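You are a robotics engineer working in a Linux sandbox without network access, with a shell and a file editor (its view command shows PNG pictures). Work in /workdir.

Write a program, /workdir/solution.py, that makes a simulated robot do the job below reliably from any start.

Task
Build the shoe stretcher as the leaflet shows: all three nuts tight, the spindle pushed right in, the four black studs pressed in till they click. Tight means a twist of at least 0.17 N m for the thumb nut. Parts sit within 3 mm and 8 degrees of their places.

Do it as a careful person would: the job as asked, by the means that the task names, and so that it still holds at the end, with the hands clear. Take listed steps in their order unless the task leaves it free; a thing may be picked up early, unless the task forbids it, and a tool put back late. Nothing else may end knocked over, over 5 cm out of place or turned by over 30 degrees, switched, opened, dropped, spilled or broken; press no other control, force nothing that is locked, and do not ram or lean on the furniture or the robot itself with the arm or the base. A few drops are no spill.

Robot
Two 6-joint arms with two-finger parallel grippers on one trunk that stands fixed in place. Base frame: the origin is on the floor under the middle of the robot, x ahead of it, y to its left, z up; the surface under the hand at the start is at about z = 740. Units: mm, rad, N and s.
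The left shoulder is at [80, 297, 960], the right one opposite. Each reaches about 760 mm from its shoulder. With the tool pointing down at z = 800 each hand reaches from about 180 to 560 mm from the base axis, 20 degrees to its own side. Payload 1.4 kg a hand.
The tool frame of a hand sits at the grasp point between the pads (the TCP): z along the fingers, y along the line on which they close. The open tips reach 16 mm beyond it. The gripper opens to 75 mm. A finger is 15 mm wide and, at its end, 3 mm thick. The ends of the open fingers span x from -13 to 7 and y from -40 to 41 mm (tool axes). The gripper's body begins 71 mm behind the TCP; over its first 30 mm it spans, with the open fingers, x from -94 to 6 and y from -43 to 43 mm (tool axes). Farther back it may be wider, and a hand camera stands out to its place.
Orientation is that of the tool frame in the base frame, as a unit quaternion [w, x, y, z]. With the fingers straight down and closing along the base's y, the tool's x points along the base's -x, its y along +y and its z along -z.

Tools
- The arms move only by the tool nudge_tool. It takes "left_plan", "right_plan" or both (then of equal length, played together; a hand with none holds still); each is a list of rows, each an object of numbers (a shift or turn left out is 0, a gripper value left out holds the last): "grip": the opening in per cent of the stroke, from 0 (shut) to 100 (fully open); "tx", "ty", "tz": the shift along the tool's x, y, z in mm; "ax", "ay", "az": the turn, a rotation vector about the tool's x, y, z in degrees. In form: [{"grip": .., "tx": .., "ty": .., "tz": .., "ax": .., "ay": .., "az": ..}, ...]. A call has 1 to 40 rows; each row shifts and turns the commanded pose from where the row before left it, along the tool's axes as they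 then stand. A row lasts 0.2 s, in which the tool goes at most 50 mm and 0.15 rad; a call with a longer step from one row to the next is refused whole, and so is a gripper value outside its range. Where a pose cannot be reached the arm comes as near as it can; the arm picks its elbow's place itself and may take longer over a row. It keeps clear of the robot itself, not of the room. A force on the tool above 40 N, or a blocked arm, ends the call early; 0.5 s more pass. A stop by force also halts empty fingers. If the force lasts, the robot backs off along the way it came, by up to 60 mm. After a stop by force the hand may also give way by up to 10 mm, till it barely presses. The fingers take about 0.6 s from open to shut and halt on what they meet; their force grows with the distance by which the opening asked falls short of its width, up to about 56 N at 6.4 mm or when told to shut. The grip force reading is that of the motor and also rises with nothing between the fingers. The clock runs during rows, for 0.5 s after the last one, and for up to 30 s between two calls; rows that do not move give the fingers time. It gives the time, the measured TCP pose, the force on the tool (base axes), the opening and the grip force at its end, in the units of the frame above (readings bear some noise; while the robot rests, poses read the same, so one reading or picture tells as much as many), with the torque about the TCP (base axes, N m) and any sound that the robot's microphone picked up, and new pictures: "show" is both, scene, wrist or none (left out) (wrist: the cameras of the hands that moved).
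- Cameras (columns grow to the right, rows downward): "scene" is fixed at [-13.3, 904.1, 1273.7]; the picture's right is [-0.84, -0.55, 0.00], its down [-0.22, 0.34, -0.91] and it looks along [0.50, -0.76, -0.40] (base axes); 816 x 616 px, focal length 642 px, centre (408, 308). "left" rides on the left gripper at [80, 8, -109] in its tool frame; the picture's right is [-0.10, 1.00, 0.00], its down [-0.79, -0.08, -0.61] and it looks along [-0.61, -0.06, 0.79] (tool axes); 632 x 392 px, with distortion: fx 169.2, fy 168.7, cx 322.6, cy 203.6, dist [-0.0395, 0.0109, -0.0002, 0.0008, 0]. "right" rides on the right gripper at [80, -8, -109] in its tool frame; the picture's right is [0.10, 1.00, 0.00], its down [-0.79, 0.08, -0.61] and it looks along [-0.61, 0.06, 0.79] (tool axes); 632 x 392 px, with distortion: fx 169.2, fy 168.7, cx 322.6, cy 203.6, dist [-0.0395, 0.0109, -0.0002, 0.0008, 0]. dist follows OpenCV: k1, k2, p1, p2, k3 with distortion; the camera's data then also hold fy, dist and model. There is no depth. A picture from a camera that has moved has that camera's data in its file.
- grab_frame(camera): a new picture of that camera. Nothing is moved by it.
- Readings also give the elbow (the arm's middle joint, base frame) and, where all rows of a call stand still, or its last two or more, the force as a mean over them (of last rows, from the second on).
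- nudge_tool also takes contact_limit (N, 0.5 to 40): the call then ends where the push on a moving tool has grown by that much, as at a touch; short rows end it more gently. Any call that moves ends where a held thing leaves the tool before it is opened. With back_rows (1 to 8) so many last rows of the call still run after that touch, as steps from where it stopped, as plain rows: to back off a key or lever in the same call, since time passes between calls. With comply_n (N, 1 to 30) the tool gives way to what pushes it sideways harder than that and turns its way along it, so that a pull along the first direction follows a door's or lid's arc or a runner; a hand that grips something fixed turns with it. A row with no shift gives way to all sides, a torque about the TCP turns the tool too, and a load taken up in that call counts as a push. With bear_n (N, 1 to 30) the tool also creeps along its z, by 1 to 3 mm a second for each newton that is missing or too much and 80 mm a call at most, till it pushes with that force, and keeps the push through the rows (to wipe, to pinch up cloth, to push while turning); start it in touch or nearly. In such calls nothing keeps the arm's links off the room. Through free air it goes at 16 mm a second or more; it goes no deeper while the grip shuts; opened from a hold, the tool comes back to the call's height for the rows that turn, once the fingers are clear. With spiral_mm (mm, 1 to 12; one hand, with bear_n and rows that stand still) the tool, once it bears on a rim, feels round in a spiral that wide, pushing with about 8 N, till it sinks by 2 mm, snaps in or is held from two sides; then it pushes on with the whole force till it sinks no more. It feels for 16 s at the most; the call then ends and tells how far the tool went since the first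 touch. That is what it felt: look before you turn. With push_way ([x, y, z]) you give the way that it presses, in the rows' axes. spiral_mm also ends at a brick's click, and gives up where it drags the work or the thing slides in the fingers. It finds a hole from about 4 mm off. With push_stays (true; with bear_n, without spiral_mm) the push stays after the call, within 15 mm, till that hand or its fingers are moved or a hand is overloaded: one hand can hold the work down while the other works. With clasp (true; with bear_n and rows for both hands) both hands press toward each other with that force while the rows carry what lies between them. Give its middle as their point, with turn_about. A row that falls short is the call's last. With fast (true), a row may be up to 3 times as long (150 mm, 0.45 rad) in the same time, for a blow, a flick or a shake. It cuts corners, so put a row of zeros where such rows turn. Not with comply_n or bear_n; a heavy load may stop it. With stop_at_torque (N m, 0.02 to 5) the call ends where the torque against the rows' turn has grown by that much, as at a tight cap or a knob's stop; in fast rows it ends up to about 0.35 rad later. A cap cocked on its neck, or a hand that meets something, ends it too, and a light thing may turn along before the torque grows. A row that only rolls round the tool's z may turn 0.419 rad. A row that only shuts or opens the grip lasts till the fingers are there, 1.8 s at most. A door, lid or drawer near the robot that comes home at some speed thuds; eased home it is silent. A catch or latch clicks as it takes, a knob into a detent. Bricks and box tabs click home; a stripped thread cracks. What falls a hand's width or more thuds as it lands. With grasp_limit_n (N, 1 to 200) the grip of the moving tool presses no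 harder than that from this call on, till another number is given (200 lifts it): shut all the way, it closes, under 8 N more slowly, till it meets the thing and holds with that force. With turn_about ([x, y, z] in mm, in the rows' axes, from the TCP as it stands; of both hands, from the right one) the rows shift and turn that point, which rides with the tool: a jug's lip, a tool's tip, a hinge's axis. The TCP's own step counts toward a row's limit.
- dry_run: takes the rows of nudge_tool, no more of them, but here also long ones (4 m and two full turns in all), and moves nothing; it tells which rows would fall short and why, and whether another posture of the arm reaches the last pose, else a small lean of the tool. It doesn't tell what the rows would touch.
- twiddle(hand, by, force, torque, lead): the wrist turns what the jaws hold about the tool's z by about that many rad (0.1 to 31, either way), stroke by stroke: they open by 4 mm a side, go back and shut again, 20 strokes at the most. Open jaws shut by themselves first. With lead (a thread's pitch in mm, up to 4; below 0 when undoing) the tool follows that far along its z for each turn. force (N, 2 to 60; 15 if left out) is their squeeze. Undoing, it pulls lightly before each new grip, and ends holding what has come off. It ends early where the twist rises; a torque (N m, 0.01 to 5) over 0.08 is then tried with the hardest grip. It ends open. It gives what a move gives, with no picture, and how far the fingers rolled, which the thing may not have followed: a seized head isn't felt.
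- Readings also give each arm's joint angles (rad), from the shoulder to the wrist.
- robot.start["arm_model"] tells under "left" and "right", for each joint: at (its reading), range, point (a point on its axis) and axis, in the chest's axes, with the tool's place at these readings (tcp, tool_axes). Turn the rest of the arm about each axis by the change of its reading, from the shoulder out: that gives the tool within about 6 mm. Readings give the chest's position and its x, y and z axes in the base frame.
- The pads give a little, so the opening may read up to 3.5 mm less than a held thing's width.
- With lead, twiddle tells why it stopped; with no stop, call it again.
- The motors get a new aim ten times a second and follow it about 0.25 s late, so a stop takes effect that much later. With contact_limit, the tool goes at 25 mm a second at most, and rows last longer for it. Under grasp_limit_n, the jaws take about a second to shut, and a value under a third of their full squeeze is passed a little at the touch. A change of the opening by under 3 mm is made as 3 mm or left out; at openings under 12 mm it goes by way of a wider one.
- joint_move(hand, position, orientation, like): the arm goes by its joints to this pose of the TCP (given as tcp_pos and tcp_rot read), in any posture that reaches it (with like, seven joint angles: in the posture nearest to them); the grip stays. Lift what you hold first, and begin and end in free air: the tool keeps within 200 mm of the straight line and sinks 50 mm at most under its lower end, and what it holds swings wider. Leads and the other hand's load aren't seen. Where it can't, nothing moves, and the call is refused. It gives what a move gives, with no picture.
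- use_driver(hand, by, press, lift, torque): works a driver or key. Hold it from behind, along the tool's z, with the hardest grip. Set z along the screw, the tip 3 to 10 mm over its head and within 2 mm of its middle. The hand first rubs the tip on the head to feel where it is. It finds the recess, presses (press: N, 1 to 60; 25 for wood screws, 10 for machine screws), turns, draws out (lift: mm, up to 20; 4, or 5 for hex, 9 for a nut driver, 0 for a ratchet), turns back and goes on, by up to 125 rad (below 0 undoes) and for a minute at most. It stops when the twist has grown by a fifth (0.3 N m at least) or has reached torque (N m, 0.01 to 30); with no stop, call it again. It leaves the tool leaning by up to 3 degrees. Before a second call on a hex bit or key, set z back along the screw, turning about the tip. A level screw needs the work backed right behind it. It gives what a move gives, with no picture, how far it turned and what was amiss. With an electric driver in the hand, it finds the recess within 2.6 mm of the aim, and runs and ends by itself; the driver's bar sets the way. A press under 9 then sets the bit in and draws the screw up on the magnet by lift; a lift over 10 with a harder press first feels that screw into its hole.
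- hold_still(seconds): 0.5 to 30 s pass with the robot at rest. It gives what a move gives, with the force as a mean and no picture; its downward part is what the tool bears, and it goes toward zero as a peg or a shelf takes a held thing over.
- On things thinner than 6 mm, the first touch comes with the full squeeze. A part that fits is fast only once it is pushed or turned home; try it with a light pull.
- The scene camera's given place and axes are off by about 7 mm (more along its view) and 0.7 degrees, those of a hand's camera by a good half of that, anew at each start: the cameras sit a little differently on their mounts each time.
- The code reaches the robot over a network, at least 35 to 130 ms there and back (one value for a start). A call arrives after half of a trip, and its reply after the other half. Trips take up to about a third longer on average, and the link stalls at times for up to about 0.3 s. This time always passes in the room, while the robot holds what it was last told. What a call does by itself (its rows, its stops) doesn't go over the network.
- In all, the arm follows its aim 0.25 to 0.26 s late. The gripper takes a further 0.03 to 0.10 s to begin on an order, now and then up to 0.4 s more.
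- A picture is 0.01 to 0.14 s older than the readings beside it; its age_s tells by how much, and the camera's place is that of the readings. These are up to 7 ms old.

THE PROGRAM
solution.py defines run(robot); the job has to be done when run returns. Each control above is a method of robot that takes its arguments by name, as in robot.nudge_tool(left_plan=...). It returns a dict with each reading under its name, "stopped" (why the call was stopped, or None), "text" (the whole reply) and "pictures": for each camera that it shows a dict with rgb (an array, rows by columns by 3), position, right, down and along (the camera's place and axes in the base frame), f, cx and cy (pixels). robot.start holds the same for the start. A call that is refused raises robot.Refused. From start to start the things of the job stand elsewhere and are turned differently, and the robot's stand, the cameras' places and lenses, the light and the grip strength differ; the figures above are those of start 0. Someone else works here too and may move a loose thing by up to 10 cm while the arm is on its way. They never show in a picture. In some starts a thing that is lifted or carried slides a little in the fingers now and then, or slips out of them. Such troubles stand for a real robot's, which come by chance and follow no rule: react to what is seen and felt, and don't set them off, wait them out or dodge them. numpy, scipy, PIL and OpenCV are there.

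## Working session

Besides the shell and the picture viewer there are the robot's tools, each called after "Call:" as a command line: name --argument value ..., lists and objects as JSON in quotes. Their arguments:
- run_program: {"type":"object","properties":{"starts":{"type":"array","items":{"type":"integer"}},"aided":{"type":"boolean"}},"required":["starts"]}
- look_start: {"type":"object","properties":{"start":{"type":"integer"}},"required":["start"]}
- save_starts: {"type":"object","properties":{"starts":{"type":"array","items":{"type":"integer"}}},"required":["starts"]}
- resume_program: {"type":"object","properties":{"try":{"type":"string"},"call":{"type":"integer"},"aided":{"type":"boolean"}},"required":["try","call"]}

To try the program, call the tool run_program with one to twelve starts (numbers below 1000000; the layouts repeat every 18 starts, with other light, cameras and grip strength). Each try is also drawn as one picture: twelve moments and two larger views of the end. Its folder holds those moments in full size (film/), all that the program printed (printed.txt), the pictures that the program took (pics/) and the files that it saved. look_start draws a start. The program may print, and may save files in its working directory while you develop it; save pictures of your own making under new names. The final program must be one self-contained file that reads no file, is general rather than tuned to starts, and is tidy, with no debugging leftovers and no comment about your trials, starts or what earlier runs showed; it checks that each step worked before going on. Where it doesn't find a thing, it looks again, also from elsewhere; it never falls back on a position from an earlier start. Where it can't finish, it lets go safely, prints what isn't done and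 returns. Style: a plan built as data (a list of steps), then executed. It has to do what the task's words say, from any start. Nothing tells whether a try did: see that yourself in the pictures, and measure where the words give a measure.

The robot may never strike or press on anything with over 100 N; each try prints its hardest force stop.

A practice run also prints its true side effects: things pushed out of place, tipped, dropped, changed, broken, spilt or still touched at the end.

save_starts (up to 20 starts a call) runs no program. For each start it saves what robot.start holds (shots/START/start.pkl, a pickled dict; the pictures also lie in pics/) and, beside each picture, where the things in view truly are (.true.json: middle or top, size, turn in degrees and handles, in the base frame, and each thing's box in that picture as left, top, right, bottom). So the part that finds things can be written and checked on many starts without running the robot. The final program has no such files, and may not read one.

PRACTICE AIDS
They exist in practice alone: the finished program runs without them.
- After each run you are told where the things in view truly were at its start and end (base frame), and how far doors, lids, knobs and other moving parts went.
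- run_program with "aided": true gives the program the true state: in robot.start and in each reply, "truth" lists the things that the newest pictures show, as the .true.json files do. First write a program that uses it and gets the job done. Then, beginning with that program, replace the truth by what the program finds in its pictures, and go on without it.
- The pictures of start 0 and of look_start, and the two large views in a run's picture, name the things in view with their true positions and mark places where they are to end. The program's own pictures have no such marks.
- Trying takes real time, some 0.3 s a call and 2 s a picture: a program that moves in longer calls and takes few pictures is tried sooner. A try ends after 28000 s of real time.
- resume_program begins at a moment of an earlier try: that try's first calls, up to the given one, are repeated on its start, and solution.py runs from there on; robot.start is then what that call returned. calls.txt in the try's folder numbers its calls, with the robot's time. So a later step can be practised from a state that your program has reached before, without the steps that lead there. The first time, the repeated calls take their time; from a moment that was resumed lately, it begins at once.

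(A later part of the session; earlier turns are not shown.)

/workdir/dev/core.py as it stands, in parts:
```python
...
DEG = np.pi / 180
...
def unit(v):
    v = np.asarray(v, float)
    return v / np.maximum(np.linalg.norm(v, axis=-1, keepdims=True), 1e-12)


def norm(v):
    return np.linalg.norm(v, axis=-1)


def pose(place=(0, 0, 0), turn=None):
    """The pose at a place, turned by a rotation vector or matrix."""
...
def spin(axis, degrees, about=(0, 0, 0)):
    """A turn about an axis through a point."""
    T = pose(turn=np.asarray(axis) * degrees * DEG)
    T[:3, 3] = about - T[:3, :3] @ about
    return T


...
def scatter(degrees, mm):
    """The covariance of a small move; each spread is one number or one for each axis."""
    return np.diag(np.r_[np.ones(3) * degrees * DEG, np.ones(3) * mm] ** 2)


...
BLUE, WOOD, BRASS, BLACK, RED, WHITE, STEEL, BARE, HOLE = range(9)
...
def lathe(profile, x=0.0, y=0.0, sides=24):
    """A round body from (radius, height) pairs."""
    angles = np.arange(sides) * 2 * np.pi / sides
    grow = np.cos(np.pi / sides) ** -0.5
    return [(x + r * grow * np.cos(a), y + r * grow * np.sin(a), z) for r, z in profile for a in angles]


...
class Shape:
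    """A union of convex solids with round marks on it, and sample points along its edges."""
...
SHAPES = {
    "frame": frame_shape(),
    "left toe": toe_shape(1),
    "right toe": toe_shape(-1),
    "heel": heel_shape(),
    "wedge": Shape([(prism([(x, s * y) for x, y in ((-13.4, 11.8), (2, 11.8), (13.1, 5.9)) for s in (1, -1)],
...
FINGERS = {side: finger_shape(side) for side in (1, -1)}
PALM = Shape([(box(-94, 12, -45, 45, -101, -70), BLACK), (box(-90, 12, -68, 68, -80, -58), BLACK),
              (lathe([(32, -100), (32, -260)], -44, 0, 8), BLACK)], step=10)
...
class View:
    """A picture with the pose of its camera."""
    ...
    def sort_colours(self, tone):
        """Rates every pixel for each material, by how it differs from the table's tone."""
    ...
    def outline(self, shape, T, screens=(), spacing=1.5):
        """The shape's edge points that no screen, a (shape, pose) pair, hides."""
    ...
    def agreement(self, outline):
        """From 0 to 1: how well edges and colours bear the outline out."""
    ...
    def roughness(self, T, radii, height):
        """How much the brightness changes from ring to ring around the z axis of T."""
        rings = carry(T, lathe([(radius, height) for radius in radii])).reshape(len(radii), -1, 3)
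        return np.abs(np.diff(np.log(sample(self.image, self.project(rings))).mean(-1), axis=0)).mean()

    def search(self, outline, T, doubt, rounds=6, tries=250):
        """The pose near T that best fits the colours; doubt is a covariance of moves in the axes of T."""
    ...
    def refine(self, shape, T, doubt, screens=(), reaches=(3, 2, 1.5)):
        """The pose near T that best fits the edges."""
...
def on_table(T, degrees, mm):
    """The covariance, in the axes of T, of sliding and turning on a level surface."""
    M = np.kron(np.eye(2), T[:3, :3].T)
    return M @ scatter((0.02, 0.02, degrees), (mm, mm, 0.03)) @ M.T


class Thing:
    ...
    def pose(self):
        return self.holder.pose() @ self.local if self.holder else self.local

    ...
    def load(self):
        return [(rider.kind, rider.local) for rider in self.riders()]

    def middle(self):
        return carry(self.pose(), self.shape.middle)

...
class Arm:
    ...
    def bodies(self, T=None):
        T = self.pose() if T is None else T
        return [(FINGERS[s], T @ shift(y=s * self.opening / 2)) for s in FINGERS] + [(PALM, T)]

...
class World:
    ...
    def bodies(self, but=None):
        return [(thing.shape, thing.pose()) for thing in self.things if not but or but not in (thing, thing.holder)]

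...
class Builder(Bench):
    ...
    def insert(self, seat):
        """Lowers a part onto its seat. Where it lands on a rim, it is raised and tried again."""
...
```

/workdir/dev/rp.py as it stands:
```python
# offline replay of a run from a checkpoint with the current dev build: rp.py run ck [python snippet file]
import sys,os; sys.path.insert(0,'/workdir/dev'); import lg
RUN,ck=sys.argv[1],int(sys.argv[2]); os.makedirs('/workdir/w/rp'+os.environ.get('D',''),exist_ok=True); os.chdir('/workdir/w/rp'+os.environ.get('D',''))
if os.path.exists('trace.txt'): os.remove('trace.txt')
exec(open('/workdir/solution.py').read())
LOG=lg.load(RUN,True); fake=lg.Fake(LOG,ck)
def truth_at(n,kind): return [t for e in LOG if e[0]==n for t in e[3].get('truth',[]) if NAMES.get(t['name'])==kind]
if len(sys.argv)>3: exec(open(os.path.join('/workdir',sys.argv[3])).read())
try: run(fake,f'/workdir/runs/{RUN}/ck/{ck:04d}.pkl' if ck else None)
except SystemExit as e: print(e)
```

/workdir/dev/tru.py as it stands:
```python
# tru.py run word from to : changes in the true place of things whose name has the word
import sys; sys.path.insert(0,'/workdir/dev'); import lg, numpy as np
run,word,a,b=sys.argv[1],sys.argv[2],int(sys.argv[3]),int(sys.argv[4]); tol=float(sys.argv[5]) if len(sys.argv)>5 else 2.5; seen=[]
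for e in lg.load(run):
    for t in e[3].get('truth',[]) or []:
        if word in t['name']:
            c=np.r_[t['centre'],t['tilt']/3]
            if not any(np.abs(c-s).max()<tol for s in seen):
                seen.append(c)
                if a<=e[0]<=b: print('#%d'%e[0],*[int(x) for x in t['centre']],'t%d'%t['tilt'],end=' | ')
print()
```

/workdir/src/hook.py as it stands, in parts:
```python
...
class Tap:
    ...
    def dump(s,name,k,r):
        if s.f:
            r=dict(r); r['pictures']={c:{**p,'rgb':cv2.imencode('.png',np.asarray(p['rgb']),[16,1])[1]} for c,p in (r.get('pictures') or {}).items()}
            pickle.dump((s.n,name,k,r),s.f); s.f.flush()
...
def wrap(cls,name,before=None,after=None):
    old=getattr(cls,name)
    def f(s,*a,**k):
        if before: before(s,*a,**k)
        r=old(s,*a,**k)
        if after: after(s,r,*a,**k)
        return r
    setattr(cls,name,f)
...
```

```bash
cd /workdir; for r in 3000 3002; do echo "-- $r"; sed -n '/flip 0/,$p' runs/029_start$r/trace.txt | grep "plan\|rough\|set_down\|LOST\|SETB\|look.*dz" | sed 's/ skew0//; s/  */ /g' | cut -c1-110 | tail -42; python dev/tru.py 029_start$r nut 15 300 6; done
```

```text
-- 3000
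#14 plan nut [ 463. -252. 740.] y-1 right [ 463. -252. 761.] z[ 0. 0. -1.] yaw14 w23 o47
 roughness 0.02
#22 look r nut:T0.89 (dz-0 tilt1/0)
#22 set_down nut [360. 30. 740.] y-60
#25 look r nut:T0.84 (dz-1 tilt0/0)
#29 plan nut [361. 29. 740.] y-60 right [363. 22. 757.] z[-0.2 0.7 -0.6] yaw105 skew15 w23 o73
 roughness 0.04
#37 set_down nut [ 420. -227. 751.] y-90 up[1. 0. 0.]
#40 look r nut:T0.72 (dz-0 tilt90/88)
#44 plan nut [ 420. -224. 751.] y126 up[ 1. 0. -0.] right [ 418. -228. 760.] z[ 0.1 0.8 -0.6] yaw109 w23 o39
#52 look r nut:T0.71 (dz0 tilt90/90)
#52 set_down nut [ 420. -220. 754.] y90 up[ 0. 0. -1.]
#55 look r nut:T0.87 (dz1 tilt1/179)
#59 plan nut [ 421. -221. 754.] y90 up[-0. 0. -1.] right [ 421. -221. 757.] z[ 0. -0. -1.] yaw-90 w23 o47
 roughness 0.21
#68 look r nut:T0.81 (dz1 tilt1/179)
#68 set_down nut [ 420. -220. 754.] y90 up[ 0. 0. -1.]
#71 look r nut:T0.79 (dz1 tilt0/179)
#75 LOST nut [ 421. -220. 754.] y90 up[-0. 0. -1.]
#77 plan nut [ 418. -221. 740.] y0 right [ 418. -221. 760.] z[-0. 0. -1.] yaw0 w23 o47
 roughness 0.17
#80 plan nut [ 418. -220. 754.] y0 up[-0. 0. -1.] right [ 418. -220. 757.] z[-0. -0. -1.] yaw-15 w23 o47
 roughness 0.11
#88 look r nut:T0.77 (dz0 tilt1/180)
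#88 set_down nut [ 420. -220. 754.] y120 up[ 0. 0. -1.]
#91 look r nut:T0.74 (dz0 tilt0/180)
#95 plan nut [ 421. -220. 754.] y120 up[ 0. -0. -1.] right [ 416. -211. 756.] z[ 0.4 -0.7 -0.6] yaw-60 w23 o47
 roughness 0.16
#103 look r nut:T0.85 (dz-1 tilt1/179)
#103 set_down nut [373. 14. 751.] y-60 up[1. 0. 0.]
#106 look r nut:T0.88 (dz-0 tilt89/91)
#110 plan nut [ 443. -380. 740.] y-3 right [ 443. -380. 761.] z[ 0. -0. -1.] yaw-3 w23 o47
 roughness 0.02
#118 look r nut:T0.88 (dz-0 tilt1/1)
#119 look r nut:T0.88 (dz-0 tilt1/1)
#119 set_down nut [ 420. -220. 740.] y0
#122 look r nut:T0.90 (dz0 tilt0/1)
#21 463 -249 762 t0 | #24 359 31 766 t0 | #26 360 32 747 t0 | #39 426 -211 769 t88 | #41 425 -213 752 t88 | #51 420 -212 768 t90 | #54 424 -217 761 t179 | #56 424 -217 747 t180 | #105 371 20 766 t91 | #107 369 21 751 t90 | #117 445 -377 763 t1 | #121 423 -219 765 t1 | #123 425 -217 747 t1 | 
-- 3002
#14 plan nut [ 415. -240. 740.] y1 right [ 415. -240. 760.] z[ 0. -0. -1.] yaw1 w23 o47
 roughness 0.03
#22 look r nut:T0.88 (dz0 tilt1/1)
#22 set_down nut [310. 0. 740.] y30
#25 look r nut:T0.89 (dz-1 tilt0/0)
#29 plan nut [312. 0. 740.] y30 left [317. 4. 758.] z[-0.6 -0.3 -0.8] yaw30 w23 o47
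#32 LOST nut [311. 0. 740.] y30
#35 plan nut [311. 0. 740.] y-1 left [319. 5. 761.] z[-0.6 -0.3 -0.8] yaw29 skew15 w23 o53
#37 LOST nut [311. 0. 740.] y-1
#39 plan nut [311. 0. 740.] y-1 left [319. 5. 761.] z[-0.6 -0.3 -0.8] yaw29 skew15 w23 o53
#41 LOST nut [311. 0. 740.] y-1
#43 plan nut [312. -2. 754.] y-175 up[ 0. 0. -1.] left [312. -2. 757.] z[-0. 0. -1.] yaw-25 w23 o47
#46 plan nut [311. 1. 740.] y-3 left [319. 5. 761.] z[-0.6 -0.3 -0.8] yaw27 skew15 w23 o53
#48 LOST nut [311. 1. 740.] y-3
#50 plan nut [312. -1. 754.] y-175 up[-0. 0. -1.] left [312. -1. 757.] z[ 0. 0. -1.] yaw-25 w23 o47
#52 plan nut [311. 1. 740.] y-2 left [319. 5. 761.] z[-0.6 -0.3 -0.8] yaw28 skew15 w23 o53
#54 LOST nut [311. 1. 740.] y-2
#54 SETBACK a part was not where it had been seen
#59 plan nut [311. 1. 740.] y-4 right [311. 1. 761.] z[ 0. -0. -1.] yaw-49 w23 o47
 roughness 0.02
#69 look r nut:T0.88 (dz1 tilt1/1)
#69 set_down nut [ 410. -230. 740.] y150
#72 look r nut:T0.77 (dz0 tilt0/1)
#76 LOST nut [ 411. -228. 740.] y150
#78 plan nut [ 411. -228. 740.] y-2 right [ 411. -228. 760.] z[-0. 0. -1.] yaw13 w23 o47
 roughness 0.03
#87 look r nut:T0.89 (dz0 tilt1/1)
#88 look r nut:T0.85 (dz0 tilt1/1)
#88 set_down nut [ 420. -230. 740.] y0
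#91 look r nut:T0.90 (dz-1 tilt0/0)
#21 409 -240 765 t1 | #24 308 -1 764 t0 | #26 308 1 747 t0 | #71 406 -228 764 t1 | #73 408 -227 747 t1 | #90 418 -228 763 t0 | #92 419 -229 747 t0 | 
```

```bash
cd /workdir; export OMP_NUM_THREADS=1; grep -h "look . nut:F\|SETB" runs/029_start300[123]/trace.txt | cut -c1-60 | tr '\n' '|'; echo; python - <<'EOF'
import cv2,numpy as np,glob
ims=[]
for f in ['3002/v/0032','3002/v/0037']+[g[len('runs/029_start'):-4] for r in (3001,3003) for g in sorted(glob.glob(f'runs/029_start{r}/v/*'))[2::9][:3]]:
    im=cv2.imread(f'runs/029_start{f}.jpg')[130:470,470:830].copy(); cv2.putText(im,f,(3,18),0,.6,(0,0,255),2); ims.append(im)
ims+=[ims[0]*0]*(-len(ims)%4)
cv2.imwrite('w/a.jpg',np.vstack([np.hstack(ims[i:i+4]) for i in range(0,len(ims),4)]))
EOF
for r in 3001 3003; do echo "-- $r"; sed -n '/flip 0/,$p' runs/029_start$r/trace.txt | grep "plan\|set_down\|LOST\|SETB" | sed 's/ skew0//; s/  */ /g; s/ nut / /; s/\. / /g; s/ w23//' | cut -c1-90 | head -26; python dev/tru.py 029_start$r nut 15 150 12; done
```

```text
#31  look r nut:F0.43|#36  look r nut:F0.49|#68  look r nut:F0.46|#73  look r nut:F0.49|#90  look r nut:F0.48|#143 SETBACK a part was not where it had been seen|#32  look l nut:F0.48|#37  look l nut:F0.47|#41  look l nut:F0.41|#46  look l nut:F0.46|#48  look l nut:F0.50|#52  look l nut:F0.47|#54  look l nut:F0.37|#54 SETBACK a part was not where it had been seen|#16  look r nut:F0.49|#23  look l nut:F0.46|#40  look r nut:F0.41|#45  look r nut:F0.48|#62  look r nut:F0.45|#69  look r nut:F0.47|#108  look r nut:F0.36|#128  look r nut:F0.44|#133  look r nut:F0.46|#150  look r nut:F0.45|#170 SETBACK a part could not be brought round|
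-- 3001
#14 plan [ 528 -151 740.] y3 right [ 528 -151 761.] z[ 0 -0 -1.] yaw-72 o47
#22 set_down [ 450 -210 740.] y90
#29 plan [ 451 -211 740.] y90 right [ 451 -204 758.] z[ 0 -0.6 -0.8] yaw90 o47
#31 LOST [ 451 -211 740.] y90
#34 plan [ 453 -210 754.] y-180 up[-0 0 -1.] right [ 453 -210 757.] z[ 0 0 -1.] yaw0 o47
#36 plan [ 451 -211 740.] y1 right [ 451 -211 761.] z[ 0 0 -1.] yaw91 o47
#44 set_down [360 90 740.] y60
#51 plan [ 486 -316 740.] y-3 right [ 486 -316 761.] z[ 0 -0 -1.] yaw-3 o47
#59 set_down [ 450 -210 740.] y90
#66 plan [ 451 -210 740.] y90 right [ 451 -203 758.] z[-0 -0.6 -0.8] yaw90 o47
#68 LOST [ 451 -210 740.] y90
#71 plan [ 453 -209 754.] y179 up[ 0 0 -1.] right [ 453 -209 757.] z[-0 0 -1.] yaw-1 o47
#73 plan [ 451 -210 740.] y2 right [ 451 -210 761.] z[-0 0 -1.] yaw2 o47
#81 set_down [ 450 -210 740.] y90
#88 plan [ 450 -209 740.] y90 right [ 450 -203 758.] z[ 0 -0.6 -0.8] yaw90 o47
#90 LOST [ 450 -209 740.] y90
#93 plan [ 452 -209 754.] y-180 up[-0 -0 -1.] right [ 452 -209 757.] z[ 0 -0 -1.] yaw0 o47
#95 plan [ 451 -209 740.] y-179 right [ 444 -209 757.] z[ 0.8 0 -0.6] yaw1 o47
#103 set_down [ 450 -217 751.] y-90 up[1 0 0.]
#110 plan [ 452 -216 751.] y92 up[ 1 0 -0.] right [ 452 -220 760.] z[-0 0.8 -0.7] yaw91 o4
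#118 set_down [ 450 -210 754.] y90 up[ 0 0 -1.]
#125 plan [ 450 -209 754.] y90 up[ 0 0 -1.] right [ 450 -209 757.] z[ 0 0 -1.] yaw-90 o47
#127 plan [ 450 -208 740.] y90 right [ 450 -202 758.] z[ 0 -0.6 -0.8] yaw90 o47
#131 plan [ 450 -209 754.] y90 up[ 0 0 -1.] right [ 450 -209 757.] z[ 0 0 -1.] yaw-90 o47
#133 plan [ 450 -208 740.] y90 right [ 450 -202 758.] z[ 0 -0.6 -0.8] yaw90 o47
#135 plan [ 450 -209 754.] y90 up[ 0 0 -1.] right [ 450 -209 757.] z[ 0 0 -1.] yaw-90 o47
#21 526 -149 760 t1 | #24 450 -210 765 t1 | #26 451 -210 747 t0 | #46 356 91 764 t0 | #48 358 91 747 t1 | #58 484 -315 763 t1 | #105 452 -209 767 t90 | #107 450 -209 752 t90 | #120 449 -209 761 t179 | #122 450 -209 749 t179 | 
-- 3003
#14 plan [362 -29 740.] y-0 right [370 -33 761.] z[-0.6 0.3 -0.8] yaw-30 skew15 o73
#16 LOST [362 -28 740.] y-0
#20 plan [365 -30 754.] y172 up[ 0 -0 -1.] left [365 -30 757.] z[-0 -0 -1.] yaw-8 o47
#23 plan [363 -29 740.] y4 right [371 -33 761.] z[-0.6 0.3 -0.8] yaw-26 skew15 o73
#33 set_down [ 390 -160 740.] y120
#40 LOST [ 390 -160 740.] y120
#42 plan [ 393 -160 754.] y-173 up[-0 0 -1.] right [ 393 -160 757.] z[ 0 0 -1.] yaw7 o47
#45 plan [ 391 -161 740.] y-9 right [ 391 -161 761.] z[ 0 0 -1.] yaw-9 o47
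#53 set_down [340 -20 740.] y-60
#60 plan [340 -21 740.] y-60 right [344 -27 758.] z[-0.3 0.6 -0.8] yaw-60 o47
#62 LOST [340 -21 740.] y-60
#66 plan [341 -21 740.] y2 right [348 -26 761.] z[-0.6 0.3 -0.8] yaw-28 skew15 o73
#69 LOST [341 -21 740.] y2
#72 plan [342 -23 754.] y172 up[-0 -0 -1.] left [342 -23 757.] z[ 0 -0 -1.] yaw-8 o47
#75 plan [342 -22 740.] y173 left [342 -22 761.] z[ 0 -0 -1.] yaw-142 o47
#83 set_down [400 210 740.] y-150
#90 plan [ 299 -194 740.] y-5 right [ 299 -194 761.] z[ 0 -0 -1.] yaw-5 o47
#99 set_down [ 390 -160 740.] y120
#106 plan [ 390 -160 740.] y120 right [ 387 -154 758.] z[ 0.3 -0.6 -0.8] yaw120 o47
#108 LOST [ 390 -160 740.] y120
#111 plan [ 390 -160 740.] y-1 right [ 390 -160 760.] z[-0 -0 -1.] yaw-1 o47
#119 set_down [ 390 -160 740.] y120
#126 plan [ 390 -161 740.] y120 right [ 387 -155 758.] z[ 0.3 -0.6 -0.8] yaw120 o47
#128 LOST [ 390 -161 740.] y120
#131 plan [ 392 -160 754.] y180 up[-0 -0 -1.] right [ 392 -160 757.] z[ 0 -0 -1.] yaw-0 o4
#133 plan [ 390 -161 740.] y-7 right [ 390 -161 761.] z[ 0 0 -1.] yaw-7 o47
#32 369 -28 760 t0 | #35 406 -155 765 t0 | #37 402 -158 748 t1 | #55 349 -19 765 t0 | #57 349 -20 747 t0 | #85 404 212 765 t0 | #87 404 212 747 t0 | #98 308 -194 766 t0 | 
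```

View /workdir/w/a.jpg

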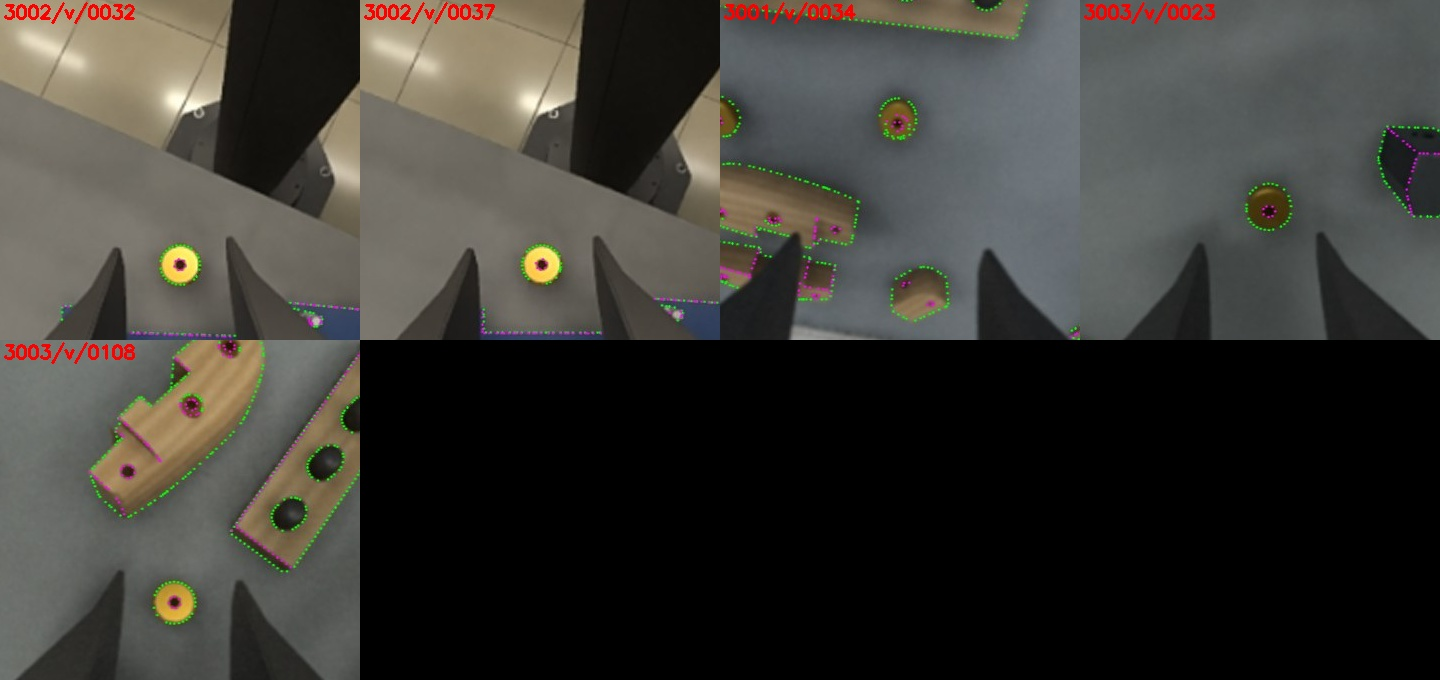

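```bash
cd /workdir; export OMP_NUM_THREADS=1 OPENBLAS_NUM_THREADS=1; cat > w/s8.py <<'EOF'
START=int(RUN[-4:]); os.environ['NOV']='1'; DUMP=[]
import atexit; atexit.register(lambda:pickle.dump(DUMP,open(f'/workdir/w/nut{START}.pk','wb')))
def _fl(h,r,*wanted):
    w=h.world; v=h.view; n=h.robot.n; e=[e for e in LOG if e[0]==n][0]
    for t in wanted:
        if t.kind=='nut':
            u=min(truth_at(n,'nut'),key=lambda u:norm(t.middle()-u['centre']))
            DUMP.append((RUN,n,e[3]['pictures'][h.name],v.pose,h.tone,t.pose(),[('f1' if s is FINGERS[1] else 'f-1' if s is FINGERS[-1] else 'palm',S) for s,S in h.bodies()],u['tilt'],t is h.load))
wrap(Hand,'look',after=_fl)
EOF
for r in 3000 3001 3002 3003; do echo 029_start$r; done | xargs -P2 -L1 sh -c 'D=_$0 python dev/rp.py $0 0 w/s8.py | tail -1'; rm -rf w/rp_*
cat > w/t8.py <<'EOF'
import sys,pickle,glob; sys.path.insert(0,'/workdir/dev')
from core import *
np.set_printoptions(precision=2,suppress=True,linewidth=200)
V=[]
for f in sorted(glob.glob('/workdir/w/nut3*.pk')):
  for run,n,p,P,tone,T,sc,tilt,held in pickle.load(open(f,'rb')):
    v=View(p); v.pose=P; v.sort_colours(tone); mt=np.arccos(T[2,2].clip(-1,1))/DEG
    if abs(mt-tilt)>120 and not held: T=T@spin(X,180,Z*6.8)
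    elif abs(mt-tilt)>30: continue
    ang=np.arccos(unit(P[:3,3]-T[:3,3])@T[:3,2])/DEG
    V.append((v,T,[({'f1':FINGERS[1],'f-1':FINGERS[-1],'palm':PALM}[k],S) for k,S in sc],tilt,held,ang,run,n))
def shape(disc,boss,crease=50):
    return Shape([(lathe(disc,sides=32),BRASS),(lathe(boss),BRASS)],[((0,0,13.6),Z,3.1),((0,0,0),-Z,3.1)],crease=crease,axis=Z)
def stats(sh):
    out=[]
    for v,T,s,tilt,held,ang,run,n in V:
        d=scatter(1,1); F=v.refine(sh,v.search(v.outline(sh,T,s),T,d,4,150),d,s); out.append((ang,v.agreement(v.outline(sh,F,s))))
    out=np.array(out); txt=''
    for a,b in ((0,15),(15,50),(50,130),(130,165),(165,181)):
        m=(out[:,0]>=a)&(out[:,0]<b)
        if m.any(): txt+=f' {a}-{b}({m.sum()}):{np.percentile(out[m,1],[0,25,50])}'
    return txt
if __name__=='__main__':
  B=[(7.2,0),(7.2,5.3)]
  for disc in ([(10.3,4.3),(11.3,5.3),(11.3,12.6),(10.3,13.6)],[(10.3,4.3),(11.2,5.3),(10.8,12.8),(10.3,13.6)],[(10.3,4.3),(11,5.3),(11,12.6),(10.3,13.6)],[(10.7,4.6),(10.7,13.4)],[(9.8,4.3),(10.9,5.5),(10.7,13.5)]):
    print(disc,'\n',stats(shape(disc,B)))
  R=[]
  for v,T,s,tilt,held,ang,run,n in V:
    if abs(T[2,2])>.9 and not held:
        U=T if T[2,2]>0 else T@spin(X,180,Z*6.8); R.append((tilt>90,min(ang,180-ang),v.roughness(v.refine(SHAPES['nut'],U,on_table(U,0,2)),(5.5,7,8.5),13.6)))
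  R=np.array(R); print('up',np.sort(R[R[:,0]==0,2])[-12:]); print('down',R[R[:,0]==1][:,1:].T)
EOF
python w/t8.py
```

```text
rss 507 wall 108
rss 535 wall 231
rss 540 wall 139
rss 601 wall 248
[(10.3, 4.3), (11.3, 5.3), (11.3, 12.6), (10.3, 13.6)] 
  0-15(18):[0.34 0.39 0.44] 15-50(104):[0.49 0.82 0.87] 50-130(23):[0.38 0.66 0.71] 130-165(17):[0.63 0.69 0.73] 165-181(11):[0.51 0.72 0.75]
[(10.3, 4.3), (11.2, 5.3), (10.8, 12.8), (10.3, 13.6)] 
  0-15(18):[0.68 0.71 0.72] 15-50(104):[0.49 0.66 0.69] 50-130(23):[0.16 0.61 0.65] 130-165(17):[0.48 0.61 0.65] 165-181(11):[0.7  0.74 0.78]
[(10.3, 4.3), (11, 5.3), (11, 12.6), (10.3, 13.6)] 
  0-15(18):[0.63 0.66 0.7 ] 15-50(104):[0.58 0.64 0.68] 50-130(23):[0.43 0.62 0.65] 130-165(17):[0.47 0.61 0.63] 165-181(11):[0.54 0.58 0.71]
[(10.7, 4.6), (10.7, 13.4)] 
  0-15(18):[0.67 0.73 0.74] 15-50(104):[0.53 0.6  0.64] 50-130(23):[0.37 0.56 0.62] 130-165(17):[0.39 0.56 0.59] 165-181(11):[0.52 0.59 0.73]
[(9.8, 4.3), (10.9, 5.5), (10.7, 13.5)] 
  0-15(18):[0.65 0.68 0.72] 15-50(104):[0.5  0.59 0.62] 50-130(23):[0.42 0.59 0.63] 130-165(17):[0.45 0.58 0.61] 165-181(11):[0.6  0.63 0.78]
up [0.03 0.03 0.03 0.03 0.03 0.03 0.04 0.04 0.04 0.04 0.04 0.04]
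down [[ 4.91 28.1  34.27 28.3  27.22 29.05 33.89 28.31 70.02 81.79  4.32 28.94  4.69 28.26  4.12 28.79  4.16 28.48]
 [ 0.31  0.21  0.18  0.2   0.17  0.11  0.13  0.26  0.16  0.14  0.2   0.07  0.19  0.08  0.2   0.06  0.19  0.08]]
```

```bash
cd /workdir; ls; wc -l src/*.py; cat src/p6_plan.py
```

```text
dev
pics
runs
shots
solution.py
src
start0
w
     6 src/build.py
   100 src/exp.py
   178 src/hook.py
    21 src/lab.py
    88 src/lab2.py
   111 src/p0_head.py
   276 src/p1_shapes.py
    47 src/p2_arm.py
   325 src/p3_see.py
   361 src/p4_world.py
    64 src/p5_site.py
   262 src/p6_plan.py
   160 src/p7_hand.py
   383 src/p8_job.py
   390 src/p9_build.py
    12 src/surv.py
  2784 total


# ---------------------------------------------------------------- planning

FINGER_EDGES = FINGERS[1].points
FINGER_PROBES = thin(np.vstack([thin(FINGER_EDGES[FINGER_EDGES[:, 2] > -8], 5), thin(FINGER_EDGES, 16),
                                thin(FINGER_EDGES[(FINGER_EDGES[:, 0] < -20) & (FINGER_EDGES[:, 2] > -45)], 7)]), 3)
BODY_PROBES = np.vstack([PALM.vertices, CAMERA.vertices, thin(np.vstack([PALM.points, CAMERA.points]), 36)])
PAD_PROBES = np.array([(x, 0, z) for z in range(-12, 16, 3) for x in np.linspace(7, -6.7 - 0.75 * (14.5 - z), 5)])
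JOINT_MARGIN = np.array([0.1, 0.1, 0.08, 0.06, 0.06, 0.1])
HOVER, STOP_COST, FAR_COST, ARMS_LENGTH = 45, 2.0, 8.0, 520


def finger_probes(opening):
    one = FINGER_PROBES + np.asarray(opening)[..., None, None] * Y / 2
    return np.concatenate([one, one * (1, -1, 1)], axis=-2)


def carry_each(poses, points):
    return points @ poses[..., :3, :3].swapaxes(-1, -2) + poses[..., None, :3, 3]


class Terrain:
    """Height maps of the work area: as it is, and widened by a small and a large margin."""

    def __init__(self, bodies):
        chart = relief(bodies)
        self.charts = [chart, widen(chart, 2.5), widen(chart, 10)]

    def depth(self, margin, poses, points):
        """How far the points, carried by each of the poses, reach into the terrain."""
        points = carry_each(poses, points)
        return (lookup(self.charts[margin], points) - points[..., 2]).max(-1)

    def cost(self, margin, tools, openings):
        """Infinite where the hand would touch something, and small where it would come close."""
        fingers = finger_probes(openings)
        blocked = (self.depth(margin, tools, fingers) > 0) | (self.depth(2, tools, BODY_PROBES) > -3)
        return np.where(blocked, np.inf, 0.4 * (self.depth(margin + 1, tools, fingers) > 0))


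def reach_cost(arm, tools):
    """Infinite where the arm cannot take the tool or meets its own camera, and small where a joint is near its limit."""
    q = arm.joints_for(tools)
    slack = np.minimum(q - JOINT_LOW, JOINT_HIGH - q) - JOINT_MARGIN
    camera = carry_each(tools, CAMERA.balls[0][0][None])[..., 0, :] - arm_base(arm.side)
    upper = np.stack([np.cos(q[..., 0]) * np.sin(q[..., 1]), np.sin(q[..., 0]) * np.sin(q[..., 1]), np.cos(q[..., 1])], -1)
    room = norm(camera - upper * np.clip((camera * upper).sum(-1, keepdims=True), -60, UPPER_ARM))
    cost = 0.5 * (np.clip(1 - slack / 0.25, 0, 1) ** 2).sum(-1) + 24 * (1 - q[..., 2]).clip(0) ** 3
    return np.where((slack.min(-1) < 0) | (room < 115), np.inf, cost)


def platform_gap(tools):
    """How far the body of the hand stays from the robot's own stand."""
    points = carry_each(tools, BODY_PROBES)
    return np.maximum(points[..., 0] - PLATFORM_EDGE, points[..., 2] - PLATFORM_TOP).min(-1)


@dataclass
class Pinch:
    """Where the fingers can close on a part: the point between them, and the direction in which they close.
    Held so, the part may fit into its seat. Near an end of the part, the fingers have to close squarely."""
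    point: tuple
    across: np.ndarray
    width: float
    cost: float = 0.0
    fits: bool = True
    at_end: bool = False


def toe_pinches(side):
    return [Pinch((-53, 1.2 * side, 13), Y, 25.4, at_end=True), Pinch((-60, 0.8 * side, 14), Y, 24.6, 0.5, at_end=True),
            Pinch((-9, 4.3 * side, 25), Y, 27.7, 0.8, False), Pinch((22, -0.5 * side, 17), Y, 40.7, 0.4, False),
            Pinch((-30, -6 * side, 18.3), Z, 36.7, 0.8, False), Pinch((14, -8 * side, 16), Z, 32.3, 0.5, False)]


PINCHES = {
    "frame": [Pinch((27, 0, 40), Y, 53.8), Pinch((-3, 0, 3.3), Y, 17.9), Pinch((-50, 0, 3.3), Y, 17.9, 1.0)]
    + [Pinch((27, y, 40), spin(Z, yaw)[:3, 0], 5.8, 1.0) for y in (24, -24) for yaw in range(0, 180, 30)],
    "left toe": toe_pinches(1),
    "right toe": toe_pinches(-1),
    "heel": [Pinch((0, 0, 20), X, 35.2), Pinch((6, 0, 20), Y, 49.2, 0.3)],
    "wedge": [Pinch((-5, 0, 34.2), Y, 23.6), Pinch((-5, 0, 24), Y, 23.6, 0, False), Pinch((0, 0, 24), X, 26.5, 0.5, False)],
    "bearing": [Pinch((0, 0, 26.6), Y, 19.6), Pinch((0, 0, 26.6), X, 21.6, 0.3),
                Pinch((0, 0, 15), Y, 19.6, 0, False), Pinch((0, 0, 15), X, 21.6, 0, False)]
    + [Pinch((x, 0, 24), Y, 19.6, 1.2, False) for x in (5, -5)] + [Pinch((0, y, 24), X, 21.6, 1.2, False) for y in (4, -4)],
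    "link": [Pinch((0, 0, 3), X, 23.6), Pinch((0, 0, 3), Y, 63.8, 0.8)],
    "nut": [Pinch((0, 0, 10.5), Y, 22.6), Pinch((0, 0, 6.5), Y, 22.6, 0.5, False)],
    "stud": [Pinch((0, 0, 15.3), Y, 15.6), Pinch((0, 0, 10), Y, 15.6, 0.5, False)],
    "spindle": [Pinch((-15, 0, -2), Y, 7.7), Pinch((20, 0, -2), Y, 7.7, 0.5, False),
                Pinch((60, 0, -2), Y, 7.7, 1.5, False)],
}
HANDLES = {"spindle": [Pinch((-104, 0, -5), Y, 24.4)], "frame": PINCHES["frame"][1:3] + [Pinch((-30, 0, 3.3), Y, 17.9)]}
GRIP = [("tool", float, (4, 4)), ("square", float, (4, 4)), ("width", float), ("cost", float), ("fits", bool)]
SKEWS = list(itertools.product((-15, 0, 15), repeat=2))


def combine(*choices):
    """All products of one pose from each list of (pose, cost) choices, with the sums of their costs."""
    poses, costs = np.eye(4)[None], np.zeros(1)
    for options in choices:
        poses = (poses[:, None] @ np.array([T for T, _ in options])).reshape(-1, 4, 4)
        costs = np.add.outer(costs, [cost for _, cost in options]).ravel()
    return poses, costs


def grips_on(kind, pinches, yaw=0, lean=0):
    """Tool poses in a part's axes. A skewed grip is turned and leant off the square one that it closes to."""
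    shape, grips = SHAPES[kind], []
    twins = shape.twins()[:12] if shape.axis is Z else shape.twins() if shape.axis is X else [np.eye(4)]
    rest = ([(spin(Z, 0), 0), (spin(Z, 180), 0)], [(shift(z=-10), 0), (shift(z=-13.5), 0.6)])
    tilts = [(spin(Y, tilt), 0) for tilt in range(-180, 180, 10)]
    for pinch in pinches:
        at = [(twin @ pose(pinch.point), pinch.cost) for twin in twins]
        facing = [(pose(turn=Rotation.align_vectors([pinch.across], [Y])[0].as_matrix()) @ DOWN, 0)]
        square, _ = combine(at, facing, tilts, *rest)
        pads = carry_each(square, np.vstack([PAD_PROBES + s * (pinch.width / 2 + 1.5) * Y for s in (1, -1)]))
        free = ~np.any([(pads @ planes[:, :3].T + planes[:, 3]).max(-1).min(-1) < 0 for planes in shape.planes], axis=0)
        tools, costs = combine(at, [(spin(Z, yaw), (yaw / 25) ** 2)], facing, tilts, [(spin(X, lean), (lean / 15) ** 2)], *rest)
        costs += np.inf if pinch.at_end and (yaw or lean) else 0
        grips += [(tools[k], square[k], pinch.width, costs[k], pinch.fits) for k in np.flatnonzero(free)]
    return np.rec.array(grips, dtype=GRIP)


class Routes:
    """The ways to bring a thing to a goal, at once or by way of stops on the table.

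    A goal is a list of poses that the thing passes in one grip; without goals, any stop will do that leaves it upright.
    A thing that is to be slid is taken by its handle and goes to its goal at once.
    """

    def __init__(self, job, thing, goals, slid=False):
        self.job, self.thing, self.goals, self.slid = job, thing, goals, slid
        self.terrain = job.terrain(but=thing)
        self.grips = grips_on(thing.kind, (HANDLES if slid else PINCHES)[thing.kind])

    def costs(self, T, grips, terrain, margin, spare, strict=30):
        """For each hand and each grip, the cost of holding the thing at a pose."""
        tools = T @ grips.tool
        slant = np.arccos(np.clip(-tools[:, 2, 2], -1, 1)) / DEG
        costs = np.full((2, len(tools)), np.inf)
        use = np.flatnonzero(slant < 66)
        for k, hand in enumerate(self.job.hands):
            costs[k, use] = np.maximum(reach_cost(hand, tools[use]), reach_cost(hand, shift(z=30) @ tools[use]))
        use = np.flatnonzero(np.isfinite(costs).any(0))
        costs[:, use] += terrain.cost(margin, tools[use], np.minimum(grips.width[use] + spare, 75))
        return costs + 0.5 * (slant / strict) ** 2

    def to_goals(self, grips):
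        """For each goal, hand and grip, the cost of finishing there."""
        if not self.goals:
            return np.full((1, 2, len(grips)), np.inf)
        strict = 30 if self.thing.kind == "frame" else 15
        costs = [np.max([self.costs(T, grips, self.terrain, 0, 7, strict) for T in goal], axis=0) for goal in self.goals]
        return np.where(grips.fits, costs, np.inf)

    def to_stops(self, grips):
        return np.array([self.costs(T, grips, self.terrain, 1, 14) for T in self.stops]) + self.stop_costs[:, None, None]

    @cached_property
    def free_places(self):
        shape, ups, as_is = self.thing.shape, LOOKS[self.thing.kind].rests, self.thing.pose()[2, :3]
        ups = ups[:1] if as_is @ ups[0] > 0.8 else ups + (as_is,) * int(np.max(np.array(ups) @ as_is) < 0.98)
        room = np.minimum(room_in((self.terrain.charts[0] <= TABLE) & ~self.job.reserved), self.job.table - 15)
        spots, places = np.mgrid[260:540:10, -330:331:10].reshape(2, -1).T, []
        for (k, up), yaw in itertools.product(enumerate(ups), range(0, 360, 30)):
            rest = spin(Z, yaw) @ shape.lying(up)
            clear = lookup(room, spots[:, None] + thin(carry(rest, shape.probes)[:, :2], 8)).min(1)
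            for anchor in ((420, 220), (420, -220), (340, 0)):
                best = np.argmax(np.minimum(clear, 40) - 0.15 * norm(spots - anchor) - 99 * (clear < 10))
                cost = max(0, 1 - clear[best] / 35) + (up is as_is) * (20 if self.thing.kind == "stud" else 3)
                if clear[best] >= 10:
                    places.append((shift(*spots[best], TABLE) @ rest, cost, k == 0))
        if not places:
            raise Trouble(f"there is no free place for the {self.thing.kind}")
        return [np.array(column) for column in zip(*places)]

    stops = property(lambda self: self.free_places[0])
    stop_costs = property(lambda self: self.free_places[1])

    @cached_property
    def onward(self):
        """For each stop, the cost from there on; for each hand and grip, the same while it holds the thing."""
        at_stops, holding = self.to_stops(self.grips), self.to_goals(self.grips).min(0)
        for _ in range(3):
            from_stop = (at_stops + holding + self.grips.cost).min((1, 2)) + STOP_COST
            from_stop[self.free_places[2] & (not self.goals)] = 0
            holding = np.minimum(holding, (at_stops + from_stop[:, None, None]).min(0))
        return from_stop, holding

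    def first(self):
        """The hand, the grip and the opening with which to begin, or None if there is no grip."""
        T, terrain = self.thing.pose(), self.job.terrain()

        def best(grips, spares, later):
            costs = np.array([self.costs(T, grips, terrain, 1, spare) + 0.25 * k for k, spare in enumerate(spares)])
            costs += later + grips.cost
            for spare in range(6, max(spares), 10):
                costs[np.array(spares) > spare] += np.where(np.isinf(self.costs(T, grips, self.terrain, 0, spare)), np.inf, 0)
            k, side, index = np.unravel_index(np.argmin(costs + self.job.whim(costs.shape[1:])), costs.shape)
            return costs[k, side, index], self.job.hands[side], grips[index], min(grips.width[index] + spares[k], 75)

        options = [best(self.grips, (24, 16, 10), self.to_goals(self.grips).min(0))]
        if options[0][0] > STOP_COST and not self.slid:
            options = [best(self.grips, (24, 16, 10), self.onward[1])]
            if options[0][0] > FAR_COST and not self.job.on_frame(self.thing):
                options += [best(grips_on(self.thing.kind, PINCHES[self.thing.kind], *skew), (50, 30), self.onward[1])
                            for skew in SKEWS]
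        cost, *choice = min(options, key=lambda option: option[0])
        return choice if np.isfinite(cost) else None

    def hook(self):
        """For a thing too far off to be gripped: a hand, and the tool poses between which its closed fingers,
        reaching over the thing, draw it nearer."""
        thing, options = self.thing, [(np.inf, 0, None, None)]
        body = carry(thing.pose(), thing.shape.points)
        far = not thing.holder and all(norm((thing.middle() - arm_base(side))[:2]) > ARMS_LENGTH for side in SIDES.values())
        for hand, turn, tilt in itertools.product(self.job.hands * far, (-20, 0, 20), range(35, 61, 5)):
            tool = tool_pose(thing.middle(), hand.bearing(thing.middle()) + turn, tilt)
            seen, back = carry(inverse(tool), body), -unit(tool[:3, 2] * (1, 1, 0))
            for share, pull in itertools.product((0.15, 0.3, 0.5, 0.7, 0.85), (40, 70, 100)):
                aside = seen[:, 1].min() + share * np.ptp(seen[:, 1])
                crest = min(seen[np.abs(seen[:, 1] - aside) < 5], key=lambda point: point[0])
                steps = [(shift(*mm * back), spin(Y, mm / 6)) for mm in range(0, pull + 1, 10)]
                path = np.array([step @ tool @ shift(crest[0], aside, crest[2]) @ steeper @ shift(-9, 0, -2)
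                                 for step, steeper in steps])
                cost = reach_cost(hand, np.array([shift(z=30) @ path[0], *path])).max() + self.terrain.cost(0, path, 0).max()
                cost += 9 * (self.terrain.depth(2, np.array(steps)[1:, 0], body[::9] + 2 * Z).max() > 0)
                options.append((cost + abs(share - 0.5) - pull / 60 + self.job.whim(1)[0], len(options), hand, path[[0, -1]]))
        _, _, hand, stroke = min(options)
        if not hand:
            raise Trouble(f"there is no way to bring the {thing.kind}")
        return hand, *stroke

    def next(self, hand):
        """Where to take the thing, as it now lies in the hand: a goal, or a stop with None for the goal."""
        held = np.rec.array([(inverse(self.thing.local),) * 2 + (hand.opening + 1, 0, hand.fits)], dtype=GRIP)
        side = self.job.hands.index(hand)
        direct = self.to_goals(held)[:, side, 0]
        if direct.min() > STOP_COST:
            by_stop = self.to_stops(held)[:, side, 0] + np.minimum(self.onward[0], 50)
            if by_stop.min() < direct.min():
                return None, self.stops[by_stop.argmin()]
        if np.isinf(direct.min()):
            return None, self.any_stop(hand)
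        return self.goals[direct.argmin()], None

    def any_stop(self, hand):
        """For a thing that is held awkwardly: a free place where it comes as near to the table as the fingers let it."""
        thing, options = self.thing, []
        for stop, yaw, tilt in itertools.product(self.stops[::3], range(0, 360, 30), range(0, 51, 10)):
            tool = tool_pose(stop[:3, 3], yaw, tilt)
            body = carry(tool @ thing.local, thing.shape.vertices)
            lowest = min(body[:, 2].min(), carry(tool, finger_probes(hand.opening + 14))[:, 2].min() + 2)
            tool = shift(*(stop[:2, 3] - body[:, :2].mean(0)), TABLE - lowest) @ tool
            T = tool @ thing.local
            cost = reach_cost(hand, tool) + 0.2 * (body[:, 2].min() - lowest) + 4 * norm(T[2, :3] - self.stops[0][2, :3])
            options.append((cost + self.terrain.cost(0, shift(z=3) @ tool, hand.opening + 14), len(options), T))
        cost, _, T = min(options)
        if np.isinf(cost):
            raise Trouble(f"there is nowhere to take the {thing.kind}")
        return T
```

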